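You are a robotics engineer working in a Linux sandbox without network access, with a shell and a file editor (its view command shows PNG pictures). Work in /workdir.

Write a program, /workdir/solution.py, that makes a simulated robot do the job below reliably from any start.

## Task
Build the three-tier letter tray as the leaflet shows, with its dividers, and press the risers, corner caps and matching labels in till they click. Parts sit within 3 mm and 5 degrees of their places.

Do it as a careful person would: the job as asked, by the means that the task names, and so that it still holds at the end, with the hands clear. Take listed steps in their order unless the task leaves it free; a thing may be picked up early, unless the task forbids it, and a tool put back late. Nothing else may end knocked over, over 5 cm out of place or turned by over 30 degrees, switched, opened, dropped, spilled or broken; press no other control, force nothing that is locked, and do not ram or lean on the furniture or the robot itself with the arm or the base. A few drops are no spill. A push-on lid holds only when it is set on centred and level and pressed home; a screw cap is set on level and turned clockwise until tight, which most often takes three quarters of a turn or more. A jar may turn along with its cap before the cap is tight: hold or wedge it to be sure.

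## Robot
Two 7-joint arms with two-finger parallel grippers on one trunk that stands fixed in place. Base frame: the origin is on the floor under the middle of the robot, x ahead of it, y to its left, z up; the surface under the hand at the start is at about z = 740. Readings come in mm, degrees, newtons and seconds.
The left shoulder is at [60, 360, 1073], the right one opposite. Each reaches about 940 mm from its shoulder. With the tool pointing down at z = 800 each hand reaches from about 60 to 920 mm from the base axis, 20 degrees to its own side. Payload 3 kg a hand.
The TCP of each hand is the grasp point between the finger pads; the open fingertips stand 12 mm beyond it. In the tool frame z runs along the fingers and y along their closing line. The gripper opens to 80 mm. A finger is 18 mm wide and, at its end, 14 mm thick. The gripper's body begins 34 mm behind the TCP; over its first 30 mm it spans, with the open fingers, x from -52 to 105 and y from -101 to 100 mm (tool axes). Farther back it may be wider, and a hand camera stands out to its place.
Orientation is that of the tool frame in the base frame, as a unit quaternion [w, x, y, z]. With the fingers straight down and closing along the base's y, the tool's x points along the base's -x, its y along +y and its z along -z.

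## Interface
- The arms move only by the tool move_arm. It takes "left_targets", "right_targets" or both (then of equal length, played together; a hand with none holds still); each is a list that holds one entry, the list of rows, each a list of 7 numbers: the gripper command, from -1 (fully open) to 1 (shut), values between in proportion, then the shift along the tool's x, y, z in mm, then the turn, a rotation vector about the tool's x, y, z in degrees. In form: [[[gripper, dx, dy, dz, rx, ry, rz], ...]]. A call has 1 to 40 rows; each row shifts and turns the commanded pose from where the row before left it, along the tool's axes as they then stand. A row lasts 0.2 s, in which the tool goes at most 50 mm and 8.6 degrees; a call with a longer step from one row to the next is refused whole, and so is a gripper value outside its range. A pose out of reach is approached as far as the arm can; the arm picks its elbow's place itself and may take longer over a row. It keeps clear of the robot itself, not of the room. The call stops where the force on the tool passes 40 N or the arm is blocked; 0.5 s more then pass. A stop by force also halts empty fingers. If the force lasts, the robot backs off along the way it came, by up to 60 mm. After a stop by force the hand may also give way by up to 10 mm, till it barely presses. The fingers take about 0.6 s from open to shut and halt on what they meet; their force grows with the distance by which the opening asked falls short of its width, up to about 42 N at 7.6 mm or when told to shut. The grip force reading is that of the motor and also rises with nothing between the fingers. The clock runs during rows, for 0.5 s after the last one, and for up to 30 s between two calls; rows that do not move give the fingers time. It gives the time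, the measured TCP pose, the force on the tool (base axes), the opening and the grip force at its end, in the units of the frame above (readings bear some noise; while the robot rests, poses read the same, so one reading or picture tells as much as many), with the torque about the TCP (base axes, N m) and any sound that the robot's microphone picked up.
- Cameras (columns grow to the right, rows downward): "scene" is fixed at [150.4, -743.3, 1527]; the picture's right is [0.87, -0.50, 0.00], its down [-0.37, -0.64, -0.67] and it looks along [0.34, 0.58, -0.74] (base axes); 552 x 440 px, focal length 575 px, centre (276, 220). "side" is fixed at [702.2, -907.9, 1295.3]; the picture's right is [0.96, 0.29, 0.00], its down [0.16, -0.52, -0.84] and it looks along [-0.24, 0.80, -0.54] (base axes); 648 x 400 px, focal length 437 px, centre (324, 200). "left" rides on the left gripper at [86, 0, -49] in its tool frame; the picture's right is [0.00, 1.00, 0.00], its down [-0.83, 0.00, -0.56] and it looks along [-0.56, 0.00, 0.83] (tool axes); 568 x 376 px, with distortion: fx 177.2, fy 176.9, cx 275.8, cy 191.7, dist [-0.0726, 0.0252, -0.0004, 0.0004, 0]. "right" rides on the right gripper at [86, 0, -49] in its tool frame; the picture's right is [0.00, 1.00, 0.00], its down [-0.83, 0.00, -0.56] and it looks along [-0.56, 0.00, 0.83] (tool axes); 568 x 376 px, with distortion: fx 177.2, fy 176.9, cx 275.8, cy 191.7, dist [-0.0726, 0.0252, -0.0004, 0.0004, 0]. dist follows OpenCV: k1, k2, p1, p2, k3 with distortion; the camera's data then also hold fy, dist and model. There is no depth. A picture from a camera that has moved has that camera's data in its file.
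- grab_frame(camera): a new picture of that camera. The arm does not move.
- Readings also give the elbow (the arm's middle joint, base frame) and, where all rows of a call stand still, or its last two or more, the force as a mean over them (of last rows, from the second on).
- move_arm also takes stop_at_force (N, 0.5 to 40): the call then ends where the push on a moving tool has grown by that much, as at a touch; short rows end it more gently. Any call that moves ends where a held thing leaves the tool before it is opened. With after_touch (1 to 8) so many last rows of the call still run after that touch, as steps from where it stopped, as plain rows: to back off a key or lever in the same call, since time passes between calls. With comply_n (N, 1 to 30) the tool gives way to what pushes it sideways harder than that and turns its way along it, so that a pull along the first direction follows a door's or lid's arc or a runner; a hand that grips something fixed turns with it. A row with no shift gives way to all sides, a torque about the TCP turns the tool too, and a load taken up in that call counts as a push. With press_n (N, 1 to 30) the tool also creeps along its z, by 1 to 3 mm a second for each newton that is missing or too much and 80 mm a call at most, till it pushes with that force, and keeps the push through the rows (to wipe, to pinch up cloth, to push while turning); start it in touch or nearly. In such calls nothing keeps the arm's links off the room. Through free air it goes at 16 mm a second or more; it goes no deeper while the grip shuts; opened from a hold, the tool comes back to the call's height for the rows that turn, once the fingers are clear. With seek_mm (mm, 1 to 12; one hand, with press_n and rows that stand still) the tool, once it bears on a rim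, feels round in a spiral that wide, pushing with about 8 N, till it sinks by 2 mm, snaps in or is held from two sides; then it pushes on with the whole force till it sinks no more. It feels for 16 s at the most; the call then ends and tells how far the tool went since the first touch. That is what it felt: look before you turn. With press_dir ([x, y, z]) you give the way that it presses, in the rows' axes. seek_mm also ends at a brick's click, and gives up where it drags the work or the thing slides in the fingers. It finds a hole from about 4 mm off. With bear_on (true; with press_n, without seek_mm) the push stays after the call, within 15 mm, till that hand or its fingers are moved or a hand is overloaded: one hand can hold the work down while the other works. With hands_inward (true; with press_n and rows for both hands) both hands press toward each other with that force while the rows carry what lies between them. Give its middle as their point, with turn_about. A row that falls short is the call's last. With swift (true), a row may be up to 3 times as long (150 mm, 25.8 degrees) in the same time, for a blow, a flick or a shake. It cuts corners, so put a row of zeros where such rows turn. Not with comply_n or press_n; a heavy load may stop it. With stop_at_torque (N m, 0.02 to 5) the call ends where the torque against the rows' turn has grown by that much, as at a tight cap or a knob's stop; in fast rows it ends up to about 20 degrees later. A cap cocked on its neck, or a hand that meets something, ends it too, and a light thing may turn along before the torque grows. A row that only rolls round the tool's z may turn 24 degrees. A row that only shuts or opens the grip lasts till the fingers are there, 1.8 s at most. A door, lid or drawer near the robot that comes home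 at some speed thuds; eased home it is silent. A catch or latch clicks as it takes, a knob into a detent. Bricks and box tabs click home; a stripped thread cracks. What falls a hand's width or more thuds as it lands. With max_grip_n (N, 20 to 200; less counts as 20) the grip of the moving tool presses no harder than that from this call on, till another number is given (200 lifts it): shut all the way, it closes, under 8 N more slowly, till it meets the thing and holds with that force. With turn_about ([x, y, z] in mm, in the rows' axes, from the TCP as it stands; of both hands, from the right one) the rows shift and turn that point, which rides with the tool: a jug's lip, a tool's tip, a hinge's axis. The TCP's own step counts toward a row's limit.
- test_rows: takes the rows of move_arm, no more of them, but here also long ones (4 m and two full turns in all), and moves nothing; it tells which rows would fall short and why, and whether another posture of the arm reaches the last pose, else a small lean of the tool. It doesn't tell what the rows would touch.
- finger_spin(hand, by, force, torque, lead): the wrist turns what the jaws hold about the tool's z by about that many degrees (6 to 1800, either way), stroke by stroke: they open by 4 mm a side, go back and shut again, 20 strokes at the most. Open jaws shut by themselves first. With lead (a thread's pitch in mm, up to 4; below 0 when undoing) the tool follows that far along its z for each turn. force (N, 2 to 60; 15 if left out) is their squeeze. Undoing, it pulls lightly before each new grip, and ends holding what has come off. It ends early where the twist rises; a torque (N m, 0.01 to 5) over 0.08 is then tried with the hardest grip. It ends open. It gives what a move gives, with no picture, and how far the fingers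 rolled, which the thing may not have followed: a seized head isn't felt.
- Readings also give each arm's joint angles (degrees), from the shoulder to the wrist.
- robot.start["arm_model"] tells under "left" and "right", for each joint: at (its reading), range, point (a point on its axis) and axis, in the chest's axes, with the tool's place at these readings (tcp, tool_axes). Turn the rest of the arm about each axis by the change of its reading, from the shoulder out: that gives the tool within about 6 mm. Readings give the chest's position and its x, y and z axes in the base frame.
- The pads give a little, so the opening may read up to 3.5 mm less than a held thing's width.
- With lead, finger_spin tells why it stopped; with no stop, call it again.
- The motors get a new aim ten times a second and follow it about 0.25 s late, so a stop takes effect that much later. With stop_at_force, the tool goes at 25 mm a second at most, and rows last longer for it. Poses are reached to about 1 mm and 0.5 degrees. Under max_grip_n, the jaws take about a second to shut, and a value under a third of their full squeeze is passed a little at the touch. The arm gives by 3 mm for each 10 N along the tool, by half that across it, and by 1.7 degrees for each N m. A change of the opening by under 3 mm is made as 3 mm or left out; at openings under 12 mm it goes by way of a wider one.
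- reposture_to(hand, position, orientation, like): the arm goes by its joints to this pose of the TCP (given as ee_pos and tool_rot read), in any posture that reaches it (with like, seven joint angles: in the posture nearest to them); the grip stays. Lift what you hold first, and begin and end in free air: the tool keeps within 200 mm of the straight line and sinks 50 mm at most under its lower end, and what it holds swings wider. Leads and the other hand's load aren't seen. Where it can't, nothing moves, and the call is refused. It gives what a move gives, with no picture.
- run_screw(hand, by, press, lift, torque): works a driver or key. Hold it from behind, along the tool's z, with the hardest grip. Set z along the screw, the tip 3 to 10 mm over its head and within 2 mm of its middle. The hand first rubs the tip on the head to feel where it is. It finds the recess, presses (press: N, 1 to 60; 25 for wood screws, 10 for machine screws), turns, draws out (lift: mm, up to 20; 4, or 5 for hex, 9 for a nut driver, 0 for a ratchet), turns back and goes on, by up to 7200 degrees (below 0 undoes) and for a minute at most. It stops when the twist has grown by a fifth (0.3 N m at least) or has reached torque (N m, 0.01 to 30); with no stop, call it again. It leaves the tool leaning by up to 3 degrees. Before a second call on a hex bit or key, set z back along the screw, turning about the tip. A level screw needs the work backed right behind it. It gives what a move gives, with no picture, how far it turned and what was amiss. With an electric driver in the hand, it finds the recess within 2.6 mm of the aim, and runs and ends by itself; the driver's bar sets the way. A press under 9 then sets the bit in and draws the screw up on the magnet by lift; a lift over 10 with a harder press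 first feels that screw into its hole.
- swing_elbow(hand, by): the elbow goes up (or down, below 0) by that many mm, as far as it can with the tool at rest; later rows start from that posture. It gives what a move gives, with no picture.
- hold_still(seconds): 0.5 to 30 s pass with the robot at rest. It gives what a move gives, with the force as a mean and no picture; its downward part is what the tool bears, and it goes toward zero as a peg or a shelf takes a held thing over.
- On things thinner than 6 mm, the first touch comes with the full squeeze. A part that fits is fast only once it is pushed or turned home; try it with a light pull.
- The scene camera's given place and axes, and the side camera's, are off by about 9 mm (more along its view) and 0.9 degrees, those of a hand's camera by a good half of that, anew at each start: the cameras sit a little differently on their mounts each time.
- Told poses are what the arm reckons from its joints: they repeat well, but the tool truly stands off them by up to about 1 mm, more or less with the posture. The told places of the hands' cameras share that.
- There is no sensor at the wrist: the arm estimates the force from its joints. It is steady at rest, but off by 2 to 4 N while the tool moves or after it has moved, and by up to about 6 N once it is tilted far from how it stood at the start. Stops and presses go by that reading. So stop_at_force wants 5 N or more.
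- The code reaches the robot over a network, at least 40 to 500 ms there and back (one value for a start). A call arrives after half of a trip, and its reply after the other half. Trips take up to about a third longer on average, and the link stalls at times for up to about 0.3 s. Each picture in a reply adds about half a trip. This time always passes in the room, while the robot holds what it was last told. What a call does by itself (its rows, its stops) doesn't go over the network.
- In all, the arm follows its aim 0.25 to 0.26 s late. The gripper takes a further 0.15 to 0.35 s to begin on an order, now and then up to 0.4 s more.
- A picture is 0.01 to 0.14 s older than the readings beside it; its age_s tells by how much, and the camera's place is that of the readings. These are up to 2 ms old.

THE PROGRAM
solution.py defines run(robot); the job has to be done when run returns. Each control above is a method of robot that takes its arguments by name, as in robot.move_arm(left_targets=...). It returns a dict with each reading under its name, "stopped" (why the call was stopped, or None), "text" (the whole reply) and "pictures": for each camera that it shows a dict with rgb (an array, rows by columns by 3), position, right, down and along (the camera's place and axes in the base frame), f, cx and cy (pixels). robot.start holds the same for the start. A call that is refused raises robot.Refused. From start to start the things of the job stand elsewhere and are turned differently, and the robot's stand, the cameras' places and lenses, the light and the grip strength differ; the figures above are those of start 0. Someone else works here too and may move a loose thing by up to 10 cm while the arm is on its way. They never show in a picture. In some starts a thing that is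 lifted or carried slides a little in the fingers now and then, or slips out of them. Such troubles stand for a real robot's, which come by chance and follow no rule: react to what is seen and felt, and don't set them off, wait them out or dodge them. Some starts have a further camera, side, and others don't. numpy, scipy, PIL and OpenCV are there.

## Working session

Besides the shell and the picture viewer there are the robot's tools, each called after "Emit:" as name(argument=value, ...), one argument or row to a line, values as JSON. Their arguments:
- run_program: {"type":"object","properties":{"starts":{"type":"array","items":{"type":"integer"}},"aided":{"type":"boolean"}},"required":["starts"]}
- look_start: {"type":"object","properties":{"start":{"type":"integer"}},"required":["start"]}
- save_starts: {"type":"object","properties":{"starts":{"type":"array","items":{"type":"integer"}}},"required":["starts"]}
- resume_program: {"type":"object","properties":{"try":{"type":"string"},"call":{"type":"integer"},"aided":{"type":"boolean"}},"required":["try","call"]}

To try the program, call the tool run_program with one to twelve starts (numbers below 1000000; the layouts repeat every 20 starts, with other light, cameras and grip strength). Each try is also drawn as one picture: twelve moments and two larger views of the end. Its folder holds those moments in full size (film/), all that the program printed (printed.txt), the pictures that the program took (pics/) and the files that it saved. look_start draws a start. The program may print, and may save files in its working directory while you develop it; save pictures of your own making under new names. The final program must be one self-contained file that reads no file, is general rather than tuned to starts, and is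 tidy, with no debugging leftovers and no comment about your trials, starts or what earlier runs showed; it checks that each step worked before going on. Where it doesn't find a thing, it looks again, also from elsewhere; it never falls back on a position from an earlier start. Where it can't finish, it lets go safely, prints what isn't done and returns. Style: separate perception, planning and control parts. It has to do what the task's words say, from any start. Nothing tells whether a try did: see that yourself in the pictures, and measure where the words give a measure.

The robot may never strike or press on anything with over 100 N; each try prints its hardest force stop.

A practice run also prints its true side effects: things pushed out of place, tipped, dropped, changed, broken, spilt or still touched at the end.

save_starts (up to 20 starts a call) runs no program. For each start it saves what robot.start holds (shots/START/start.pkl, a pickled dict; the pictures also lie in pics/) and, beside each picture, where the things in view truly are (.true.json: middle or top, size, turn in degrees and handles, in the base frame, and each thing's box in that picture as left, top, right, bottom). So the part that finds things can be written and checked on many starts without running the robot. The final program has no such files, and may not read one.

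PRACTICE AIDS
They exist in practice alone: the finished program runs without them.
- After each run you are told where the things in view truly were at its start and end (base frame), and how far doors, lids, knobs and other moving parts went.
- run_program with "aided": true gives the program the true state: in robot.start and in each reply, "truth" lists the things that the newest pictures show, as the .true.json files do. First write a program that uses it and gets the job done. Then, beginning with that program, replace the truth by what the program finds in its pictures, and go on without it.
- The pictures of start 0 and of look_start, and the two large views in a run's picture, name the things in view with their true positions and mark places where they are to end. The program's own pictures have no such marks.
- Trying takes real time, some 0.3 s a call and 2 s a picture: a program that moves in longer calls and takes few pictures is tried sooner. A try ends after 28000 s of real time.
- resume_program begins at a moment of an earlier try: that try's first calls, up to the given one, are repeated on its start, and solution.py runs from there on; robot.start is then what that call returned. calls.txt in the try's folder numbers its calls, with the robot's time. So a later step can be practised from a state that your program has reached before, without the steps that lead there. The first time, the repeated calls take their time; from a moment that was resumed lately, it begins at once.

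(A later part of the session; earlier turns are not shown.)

View /workdir/v/a.png

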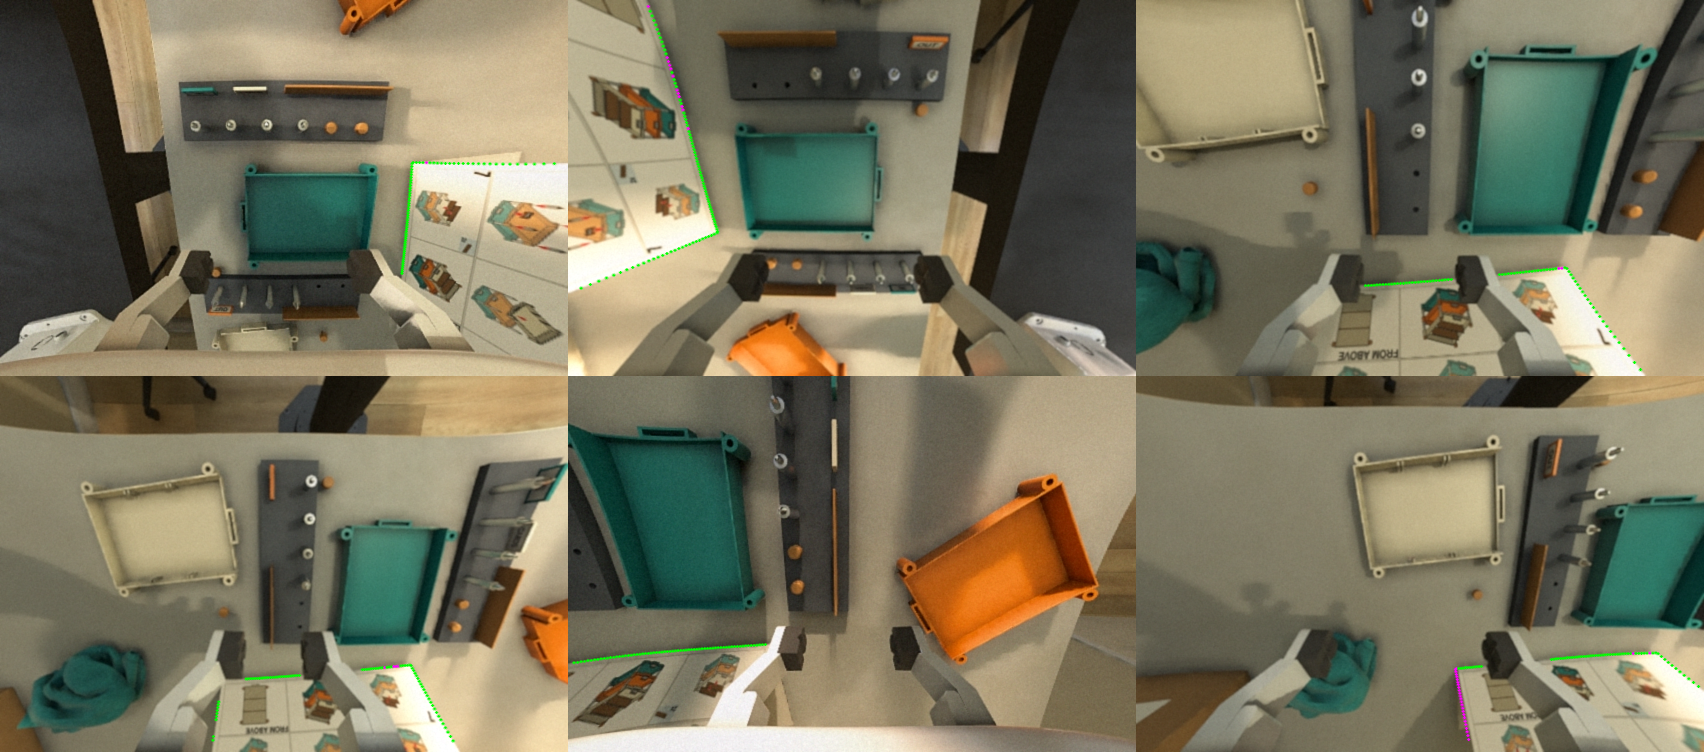

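```bash
cd /workdir && wc -l src/*.py && ls runs | tail -30
```

```text
    35 src/00_head.py
   420 src/10_geometry.py
   362 src/20_vision.py
   541 src/30_scene.py
   450 src/40_planning.py
   164 src/50_control.py
   184 src/55_lookout.py
   321 src/60_job.py
  2477 total
025_start212
025_start215
025_start219
026_start102
026_start205
027_start201
028_start300
028_start301
028_start303
028_start305
028_start307
028_start308
028_start309
028_start310
028_start312
028_start313
028_start315
028_start318
029_start315
030_start315
031_start320
031_start322
031_start324
031_start326
031_start331
031_start333
031_start334
031_start336
031_start337
031_start339
```

```bash
cd /workdir && cat src/00_head.py src/10_geometry.py
```

```text
"""Build the three-tier letter tray in the order of its leaflet.

Lengths are in mm, angles in degrees, forces in newtons. A pose is a 4x4 matrix.

  geometry    poses, and the shapes of the parts and of the hand
  perception  finds the parts in the hand cameras' pictures and fits their edges
  planning    chooses grasps and routes that keep the hand clear of everything
  control     moves the arms and feels for contact
  job         the leaflet's steps, each checked before the next
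"""
import collections
import contextlib
import copy
import functools
import itertools

import cv2
import numpy as np
from scipy.ndimage import maximum_filter
from scipy.optimize import minimize
from scipy.spatial import ConvexHull
from scipy.spatial.transform import Rotation


class Trouble(Exception):
    """A step did not go as it should have."""


class OutOfReach(Trouble):
    """An arm could not follow its rows."""


class Lost(Exception):
    """The job cannot go on."""


# ======================================================================== geometry

UP = np.array([0.0, 0.0, 1.0])
SELF = np.eye(4)
TABLE_Z = 740.0


def pose(xyz=(0, 0, 0), yaw=0.0):
    c, s = np.cos(np.radians(yaw)), np.sin(np.radians(yaw))
    return np.array([[c, -s, 0, xyz[0]], [s, c, 0, xyz[1]], [0, 0, 1, xyz[2]], [0, 0, 0, 1]])


def pitched(angle):
    return twist([0, 0, 0, 0, angle, 0])


def twist(vector):
    """The pose with this shift (first three) and rotation vector (last three)."""
    matrix = np.eye(4)
    matrix[:3, :3] = Rotation.from_rotvec(np.asarray(vector[3:6], float), degrees=True).as_matrix()
    matrix[:3, 3] = vector[:3]
    return matrix


def untwist(matrix):
    return np.r_[matrix[:3, 3], Rotation.from_matrix(matrix[:3, :3]).as_rotvec(degrees=True)]


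def inv(matrix):
    result = np.eye(4)
    result[:3, :3] = matrix[:3, :3].T
    result[:3, 3] = -matrix[:3, :3].T @ matrix[:3, 3]
    return result


def apply(matrix, points):
    return np.asarray(points, float) @ matrix[:3, :3].T + matrix[:3, 3]


def shifted(matrix, offset):
    return pose(offset) @ matrix


def raised(matrix, height):
    return shifted(matrix, height * UP)


def nudged(matrix, vector):
    """Shift a pose and turn it about its own origin, both in the outer axes."""
    result = matrix.copy()
    result[:3, :3] = twist(vector)[:3, :3] @ matrix[:3, :3]
    result[:3, 3] += vector[:3]
    return result


def difference(a, b):
    """The vector that nudges pose b onto pose a."""
    turn = Rotation.from_matrix(a[:3, :3] @ b[:3, :3].T).as_rotvec(degrees=True)
    return np.r_[a[:3, 3] - b[:3, 3], turn]


def wrap(angle):
    return (angle + 180.0) % 360.0 - 180.0


def yaw_of(matrix):
    return np.degrees(np.arctan2(matrix[1, 0], matrix[0, 0]))


def at_height(matrix, z):
    return raised(matrix, z - matrix[2, 3])


def tilt_of(matrix):
    return np.degrees(np.arccos(np.clip(matrix[2, 2], -1, 1)))


def levelled(matrix, z):
    return pose((*matrix[:2, 3], z), yaw_of(matrix))


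def tool_pose(xyz, yaw=0.0, pitch=0.0):
    """A tool that points down. At yaw 0 its camera is on the robot's side; pitch raises the camera."""
    return pose(xyz, yaw) @ pitched(pitch + 180)


def heading(tool):
    """The yaw that a tool would have if it were tipped straight down."""
    return np.degrees(np.arctan2(-tool[1, 0] - tool[0, 1], tool[1, 1] - tool[0, 0]))


def lean(tool):
    """The rotation vector by which a tool is tipped from pointing straight down."""
    axis = np.array([tool[1, 2], -tool[0, 2], 0.0])
    return axis / (norm(axis) + 1e-9) * np.degrees(np.arctan2(norm(axis), -tool[2, 2]))


def norm(vectors):
    return np.linalg.norm(vectors, axis=-1)


class Edges:
    """Sample points on edges, with their tangents.

    dark points to the side known to be darker (or is zero), twin leads to a close parallel
    edge (or is zero), and weight says how far the edge is to be trusted.
    """

    FIELDS = ("point", "tangent", "dark", "twin", "weight")

    def __init__(self, point, tangent, dark=(0, 0, 0), twin=(0, 0, 0), weight=1.0):
        self.point = np.asarray(point, float).reshape(-1, 3)
        self.tangent, self.dark, self.twin = (
            np.broadcast_to(np.asarray(v, float), self.point.shape) for v in (tangent, dark, twin))
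        self.weight = np.broadcast_to(np.asarray(weight, float), len(self.point))

    @staticmethod
    def join(parts):
        return Edges(*(np.concatenate([getattr(p, name) for p in parts]) for name in Edges.FIELDS))

    @staticmethod
    def line(a, b, step=1.5, **kind):
        a, b = np.array(a, float), np.array(b, float)
        count = max(2, int(norm(b - a) / step))
        return Edges(a + (b - a) * ((np.arange(count) + 0.5) / count)[:, None], (b - a) / count, **kind)

    @staticmethod
    def ring(centre, radius, span=(0, 360), hole=False, step=1.0, **kind):
        arc = np.radians(span[1] - span[0])
        count = max(2, int(np.ceil(arc * radius / step)))
        angle = np.radians(span[0]) + arc * (np.arange(count) + 0.5) / count
        out = np.c_[np.cos(angle), np.sin(angle), np.zeros(count)]
        return Edges(np.array(centre) + radius * out, np.cross(UP, out) * arc * radius / count,
                     dark=-out * hole, **kind)

    def moved(self, matrix):
        turn = matrix[:3, :3].T
        return Edges(apply(matrix, self.point), self.tangent @ turn, self.dark @ turn,
                     self.twin @ turn, self.weight)

    def only(self, keep):
        return Edges(*(getattr(self, name)[keep] for name in Edges.FIELDS))


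class Shape:
    """A rigid thing made of boxes and upright cones, with the edges that show in a picture."""

    def __init__(self, boxes=(), cones=(), edges=()):
        self.boxes = np.sort(np.array(boxes, float).reshape(-1, 3, 2), axis=2)   # per axis: from, to
        self.cones = np.array(cones, float).reshape(-1, 6)                        # x, y, z0, z1, r0, r1
        self.edges = Edges.join(edges) if edges else None
        self.wires, self.skin = self._surface()
        self.hull = self.wires[ConvexHull(self.wires).vertices]
        self.low, self.high = self.hull.min(0), self.hull.max(0)
        self.middle = (self.low + self.high) / 2

    def _surface(self, step=5.0):
        """Points along the creases and round sides, and points spread over the whole surface."""
        wires, faces = [], []
        for box in self.boxes:
            axes = [np.linspace(lo, hi, 2 + int((hi - lo) / step)) for lo, hi in box]
            grid = np.stack(np.meshgrid(*axes, indexing="ij"), -1).reshape(-1, 3)
            on_face = (grid[:, :, None] == box).any(2)
            on_grid = (np.round(grid / step) % 3 == 0).any(1)
            wires.append(grid[on_face.sum(1) >= 2])
            faces.append(grid[(on_face.sum(1) == 1) & on_grid])
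        for x, y, z0, z1, r0, r1 in self.cones:
            for share in np.linspace(0, 1, 2 + int((z1 - z0) / step)):
                radius = r0 + share * (r1 - r0)
                wires.append(Edges.ring((x, y, z0 + share * (z1 - z0)), radius, step=min(step, radius)).point)
        return np.vstack(wires), np.vstack(wires + faces)

    def edges_from(self, eye):
        return self.edges

    def hides(self, eye, points, margin):
        """Which points this shape, grown by margin, hides from the eye."""
        way = points - eye
        hidden = np.zeros(len(points), bool)
        with np.errstate(all="ignore"):
            for box in self.boxes:
                t0, t1 = (box[:, 0] - margin - eye) / way, (box[:, 1] + margin - eye) / way
                enter, leave = np.minimum(t0, t1).max(1), np.maximum(t0, t1).min(1)
                hidden |= (enter < leave) & (enter < 1) & (leave > 0)
            for x, y, z0, z1, r0, r1 in self.cones:
                offset, radius = eye[:2] - (x, y), min(r0, r1) + margin
                a, b = (way[:, :2] ** 2).sum(1), way[:, :2] @ offset
                root = np.sqrt(b * b - a * (offset @ offset - radius ** 2))
                t0, t1 = (z0 - margin - eye[2]) / way[:, 2], (z1 + margin - eye[2]) / way[:, 2]
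                enter = np.maximum((-b - root) / a, np.minimum(t0, t1))
                leave = np.minimum((-b + root) / a, np.maximum(t0, t1))
                hidden |= (enter < leave) & (enter < 1) & (leave > 0)
        return hidden

    def distance(self, points):
        """How far the nearest of the points is from this shape; below zero if it is inside."""
        gaps = [np.maximum(self.boxes[:, :, :1] - points.T, points.T - self.boxes[:, :, 1:])]
        for x, y, z0, z1, r0, r1 in self.cones:
            across = np.hypot(points[:, 0] - x, points[:, 1] - y) - max(r0, r1)
            gaps.append([[across, z0 - points[:, 2], points[:, 2] - z1]])
        gaps = np.concatenate(gaps)
        return (np.sqrt((np.maximum(gaps, 0) ** 2).sum(1)) + np.minimum(gaps.max(1), 0)).min(initial=np.inf)


class Turned(Shape):
    """A part that is round about its z axis. Its profile lists (z, radius) from the bottom up."""

    def __init__(self, *profile):
        super().__init__(cones=[(0, 0, z0, z1, r0, r1) for (z0, r0), (z1, r1) in zip(profile, profile[1:]) if z1 > z0])
        self.profile = np.array([(profile[0][0], 0), *profile, (profile[-1][0], 0)], float)

    def edges_from(self, eye):
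        """Its outline as seen from this point, and its sharp rims."""
        (z, r), (dz, dr) = self.profile.T, np.diff(self.profile, axis=0).T
        toward = np.degrees(np.arctan2(eye[1], eye[0]))
        limit = (dz * r[:-1] + dr * (eye[2] - z[:-1])) / (dz * norm(eye[:2]) + 1e-9)
        facing = np.degrees(np.arccos(np.clip(limit, -1, 1)))        # how far round each face is seen
        bends = np.diff(np.degrees(np.arctan2(dz, dr)))
        parts = []
        for k, side in itertools.product(range(len(dz)), (-1, 1)):
            if 0 < facing[k] < 180:
                out = pose(yaw=toward + side * facing[k])[:3, 0]
                parts.append(Edges.line(r[k] * out + z[k] * UP, r[k + 1] * out + z[k + 1] * UP, 1.0, weight=0.7))
            if k and bends[k - 1] > 0:
                least, most = sorted(facing[k - 1:k + 1])
                span = toward + side * np.array([least * (bends[k - 1] < 60), most])
                if abs(span[1] - span[0]) > 3:
                    parts.append(Edges.ring(z[k] * UP, r[k], sorted(span), step=0.7))
        return Edges.join(parts)


def outline(xs, ys, z, inside_dark=False, trim=1.0, step=1.5, **kind):
    """The four edges of a level rectangle."""
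    edges = []
    for sign, x, y in zip((1, -1), xs, ys):
        edges.append(Edges.line((x, ys[0] + trim, z), (x, ys[1] - trim, z), min(step, 1.0),
                                dark=(sign * inside_dark, 0, 0), **kind))
        edges.append(Edges.line((xs[0] + trim, y, z), (xs[1] - trim, y, z), step,
                                dark=(0, sign * inside_dark, 0), **kind))
    return edges


def strip(a, b, across, **kind):
    """Both edges of a narrow face whose middle runs from a to b."""
    half = np.array(across, float) / 2
    return [Edges.line(a + s * half, b + s * half, twin=-2 * s * half, **kind) for s in (-1, 1)]


# A tray's origin is under the middle of its floor, and its label pocket is at -y.
TRAY_HEIGHT, TRAY_FLOOR, TEAL_FEET = 30.0, 2.5, 2.0
WALL_X, WALL_Y, WALL = 79.6, 109.3, 2.7
CORNERS = [(-88.0, -98.0), (88.0, -98.0), (-88.0, 98.0), (88.0, 98.0)]
POCKET_Y, POCKET_TOP, POCKET_FLOOR = -115.6, 13.8, 6.0
SLOT_YS, SLOT_FLOOR, RIB_TOP = (-30.1, 39.9), 3.8, 27.0
RISER_PIN, RISER_BODY, RISER_TOP = 8.0, 42.0, 53.8
CAP_PIN, CAP_HEAD = 7.5, 11.5
LABEL_SIZE, DIVIDER_SIZE = (48.0, 5.0, 28.0), (155.0, 3.0, 38.0)
RACK_SIZE, RACK_ROW, RACK_DEPTH = (330.0, 90.0, 14.0), 27.0, 8.0
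RACK_HOLES, RACK_LABELS, RACK_DIVIDER = (-125.0, -75.0, -25.0, 25.0, 75.0, 125.0), (-128.0, -49.0), 78.0
LEAFLET_SIZE, LEAFLET_LEAN = (425.0, 300.0), 30.0


def tray_shape(ribbed=False):
    top, half = TRAY_HEIGHT, WALL / 2
    width, length = WALL_X + half, WALL_Y + half
    boxes = [[(-width, width), (-length, length), (0, TRAY_FLOOR)],
             [(-width, width), (WALL_Y - half, length), (0, top)],
             [(-width, width), (-length - 1, half - WALL_Y), (0, POCKET_TOP)],
             [(-29, 29), (-122, -length), (0, POCKET_TOP)]]
    edges = outline((-24.4, 24.4), (POCKET_Y - 2.8, POCKET_Y + 2.8), POCKET_TOP, inside_dark=True)
    edges += strip((-76, WALL_Y, top), (76, WALL_Y, top), (0, WALL, 0), step=4, weight=0.4)
    edges.append(Edges.line((-26, -121.1, POCKET_TOP), (26, -121.1, POCKET_TOP), 3, weight=0.4))
    for s in (-1, 1):
        edges += strip((s * 31, -WALL_Y, POCKET_TOP), (s * 76, -WALL_Y, POCKET_TOP), (0, WALL, 0), step=4, weight=0.4)
        boxes.append([(s * (WALL_X - half), s * width), (-length, length), (0, top)])
        edges += strip((s * WALL_X, -88, top), (s * WALL_X, 88, top), (WALL, 0, 0), step=4, weight=0.4)
        for y, side in itertools.product(SLOT_YS * ribbed, (-1, 1)):
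            boxes.append([(s * 72.3, s * WALL_X), (y + side * 2.1, y + side * 4.65), (0, RIB_TOP)])
            edges += strip((s * 73, y + side * 3.4, RIB_TOP), (s * 77.5, y + side * 3.4, RIB_TOP), (0, 2.5, 0), step=0.5)
    for x, y in CORNERS:
        outward = 0 if x > 0 else 180
        edges.append(Edges.ring((x, y, top), 4.05, hole=True, step=0.8))
        edges.append(Edges.ring((x, y, top), 9.0, (outward - 120, outward + 120)))
    return Shape(boxes, [(x, y, 0, top, 9, 9) for x, y in CORNERS], edges)


def with_underside(tray):
    """A tray with those edges as well that show when it lies on its side."""
    x, y = WALL_X + WALL / 2, WALL_Y + WALL / 2
    edges = outline((-x, x), (-y, y), 0, step=4) + outline((WALL - x, x - WALL), (WALL - y, y - WALL), TRAY_FLOOR, step=8, weight=0.5)
    for corner in CORNERS:
        edges.append(Edges.ring((*corner, 0), 9.0, np.array([-120, 120]) + 180 * (corner[0] < 0), step=2))
        edges.append(Edges.line((np.sign(corner[0]) * x, np.sign(corner[1]) * y, 1), (np.sign(corner[0]) * x, np.sign(corner[1]) * y, 29), 3))
    return Shape(tray.boxes, tray.cones, [tray.edges, *edges])


def plate_shape(size, panel=()):
    """A label or divider standing on its lower edge, with its length along x. panel is drawn on both faces."""
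    x, y, top = size[0] / 2, size[1] / 2, size[2]
    edges = [edge.moved(twist([0, s * y, 0, 90, 0, 0])) for edge in panel for s in (-1, 1)]
    for z in (0, top):
        edges += strip((1 - x, 0, z), (x - 1, 0, z), (0, 2 * y, 0))
        edges += [Edges.line((s * x, 0.5 - y, z), (s * x, y - 0.5, z), step=0.5) for s in (-1, 1)]
    for s in (-1, 1):
        edges += strip((s * x, 0, 1), (s * x, 0, top - 1), (0, 2 * y, 0), step=1.0)
    return Shape([[(-x, x), (-y, y), (0, top)]], edges=edges)


def rack_shape():
    """The dark block that the small parts stand in; its origin is in the middle of its top."""
    x, y = RACK_SIZE[0] / 2, RACK_SIZE[1] / 2
    edges = outline((-x, x), (-y, y), 0, step=3) + outline((-x, x), (-y, y), -RACK_SIZE[2], True, step=3, weight=0.5)
    return Shape([[(-x, x), (-y, y), (-RACK_SIZE[2], 0)]], edges=edges)


def leaflet_shape():
    """The board on its stand, with z up the board from the middle of its lower edge and x into it."""
    y, top = LEAFLET_SIZE[0] / 2, LEAFLET_SIZE[1]
    edges = [Edges.line((0, -y, 1), (0, y, 1), 5, dark=(0, 0, -1))]
    edges += [Edges.line((0, s * y, 0), (0, s * y, top), 5, dark=(0, s, 0)) for s in (-1, 1)]
    return Shape([[(0, 40), (-y, y), (0, top)]], edges=edges)


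# The hand, in the tool's frame.
PAD_X, PAD_TOP, PAD_TIP, PAD_THICKNESS, FINGER_TIP = 9.64, -4.5, 9.7, 9.2, 12.0
PINCH = pose((0, 0, 4))         # what a part turns about between the pads
PALM = Shape([[(-24, 24), (-101, 101), (-112, -34)]])
HAND = Shape([PALM.boxes[0], [(-52, -24), (-17, 17), (-81, -42)], [(66, 113), (-22, 22), (-85, -36)],
              [(24, 75), (-6, 6), (-98, -64)], [(0, 68), (0, 90), (-160, -110)]], [(0, 0, -300, -108, 46, 46)])
WRIST = Shape([[(-46, 140), (-60, 50), (-295, -155)], [(55, 121), (0, 132), (-262, -153)],     # x is toward the shoulder
               [(33, 143), (0, 132), (-250, -166)]])


@functools.lru_cache(maxsize=None)
def fingers(opening):
    """Both fingers at this opening. Their edges are those of the pads."""
    boxes, edges = [], []
    for s in (-1, 1):
        for x, (y0, y1), zs in ((9.6, (0, 14.5), (-6, FINGER_TIP)), (10, (8, 20), (-13, -6)),
                                (11, (12, 26), (-22, -13)), (12, (10, 26.5), (-34, -22))):
            boxes.append([(-x, x), (s * (opening / 2 + y0), s * (opening / 2 + y1)), zs])
        inner, outer = s * (opening / 2 + 1.5), s * (opening / 2 + PAD_THICKNESS)
        edges += [Edges.line((PAD_X, inner, PAD_TIP), (PAD_X, outer - s, PAD_TIP), 0.7, dark=(0, 0, -1)),
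                  Edges.line((-PAD_X, inner, PAD_TOP), (-PAD_X, outer - s, PAD_TOP), 0.7, dark=(1, 0, 0)),
                  Edges.line((PAD_X, outer, PAD_TOP + 1), (PAD_X, outer, PAD_TIP - 1), 1.0, dark=(0, -s, 0)),
                  Edges.line((PAD_X - 2, outer, PAD_TOP), (1 - PAD_X, outer, PAD_TOP), 1.5, dark=(0, -s, 0))]
    return Shape(boxes, edges=edges)


TRAY, RIBBED_TRAY = tray_shape(), tray_shape(ribbed=True)
TOPPLED_TRAY = with_underside(TRAY)
RACK, LEAFLET = rack_shape(), leaflet_shape()
TABLE_EDGE = Shape([[(0, 2), (-600, 600), (-4, -2)]], edges=[Edges.line((0, -600, 0), (0, 600, 0))])
HOLE = Shape(cones=[(0, 0, -RACK_DEPTH, -1, 4, 4)], edges=[Edges.ring((0, 0, 0), 4.1, hole=True, step=0.8)])
# A riser's or a cap's origin is in the middle of the shoulder over its lower pin.
RISER = Turned((-RISER_PIN, 2.8), (2 - RISER_PIN, 3.9), (0, 3.9), (0, 7), (RISER_BODY, 7), (RISER_BODY, 3.7),
               (RISER_TOP - 5, 3.7), (RISER_TOP, 1.5))
CAP = Turned((-CAP_PIN, 2.7), (1.5 - CAP_PIN, 3.55), (0, 3.55), (0, 9), (CAP_HEAD - 2.5, 9), (CAP_HEAD - 0.7, 8.3),
             (CAP_HEAD, 6.5))
CAP_RESTS = (0, 50, 90, 180)            # its tilt on its pin, on pin and rim, on its side, on its head
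LABEL = plate_shape(LABEL_SIZE, outline((-20.3, 20.3), (10.5, 24.9), 0, weight=0.4))
DIVIDER = plate_shape(DIVIDER_SIZE)
TRAYS = (TRAY, RIBBED_TRAY)


def lowest(shape, where):
    return apply(where, shape.hull)[:, 2].min()


def end_for_end(shape, where):
    """The pose of a riser, label or divider that fills the same space the other way up."""
    return where @ twist([0, 0, RISER_BODY if shape is RISER else shape.high[2], 0, 180, 0])


def mismatch(shape, a, b):
    """How far a shape at one pose stands out from the same shape at another."""
    offsets = np.abs(apply(inv(b) @ a, shape.hull) - shape.middle) - (shape.high - shape.middle)
    return norm(np.maximum(offsets, 0)).max()


def resting(shape, turned, xy, floor):
    """The pose of a shape that is turned like this, has its middle over xy and touches the height floor."""
    where = shifted(turned, (*(xy - apply(turned, shape.middle)[:2]), 0))
    return raised(where, floor - lowest(shape, where))


class Thing:
    """Something on the table. Its pose is kept relative to whatever it stands in or is held by."""

    def __init__(self, name, shape, local, parent=None):
        self.name, self.shape, self.local, self.parent = name, shape, local, parent
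        self.fitted = False             # it is in its place in the letter tray
        self.sure = True                # it has not moved since it was last seen
        self.handled = False            # a hand has set it down, so it is known which way round it lies
        self.row = None                 # of a rack: the y of its holes

    @property
    def pose(self):
        return self.local if self.parent is None else self.parent.pose @ self.local

    @pose.setter
    def pose(self, value):
        self.local = value if self.parent is None else inv(self.parent.pose) @ value

    @property
    def middle(self):
        return apply(self.pose, self.shape.middle)

    @property
    def root(self):
        return self.parent.root if isinstance(self.parent, Thing) else self

    def attach(self, parent, local=None):
        world = self.pose
        self.parent = parent
        if local is None:
            self.pose = world
        else:
            self.local = local
```

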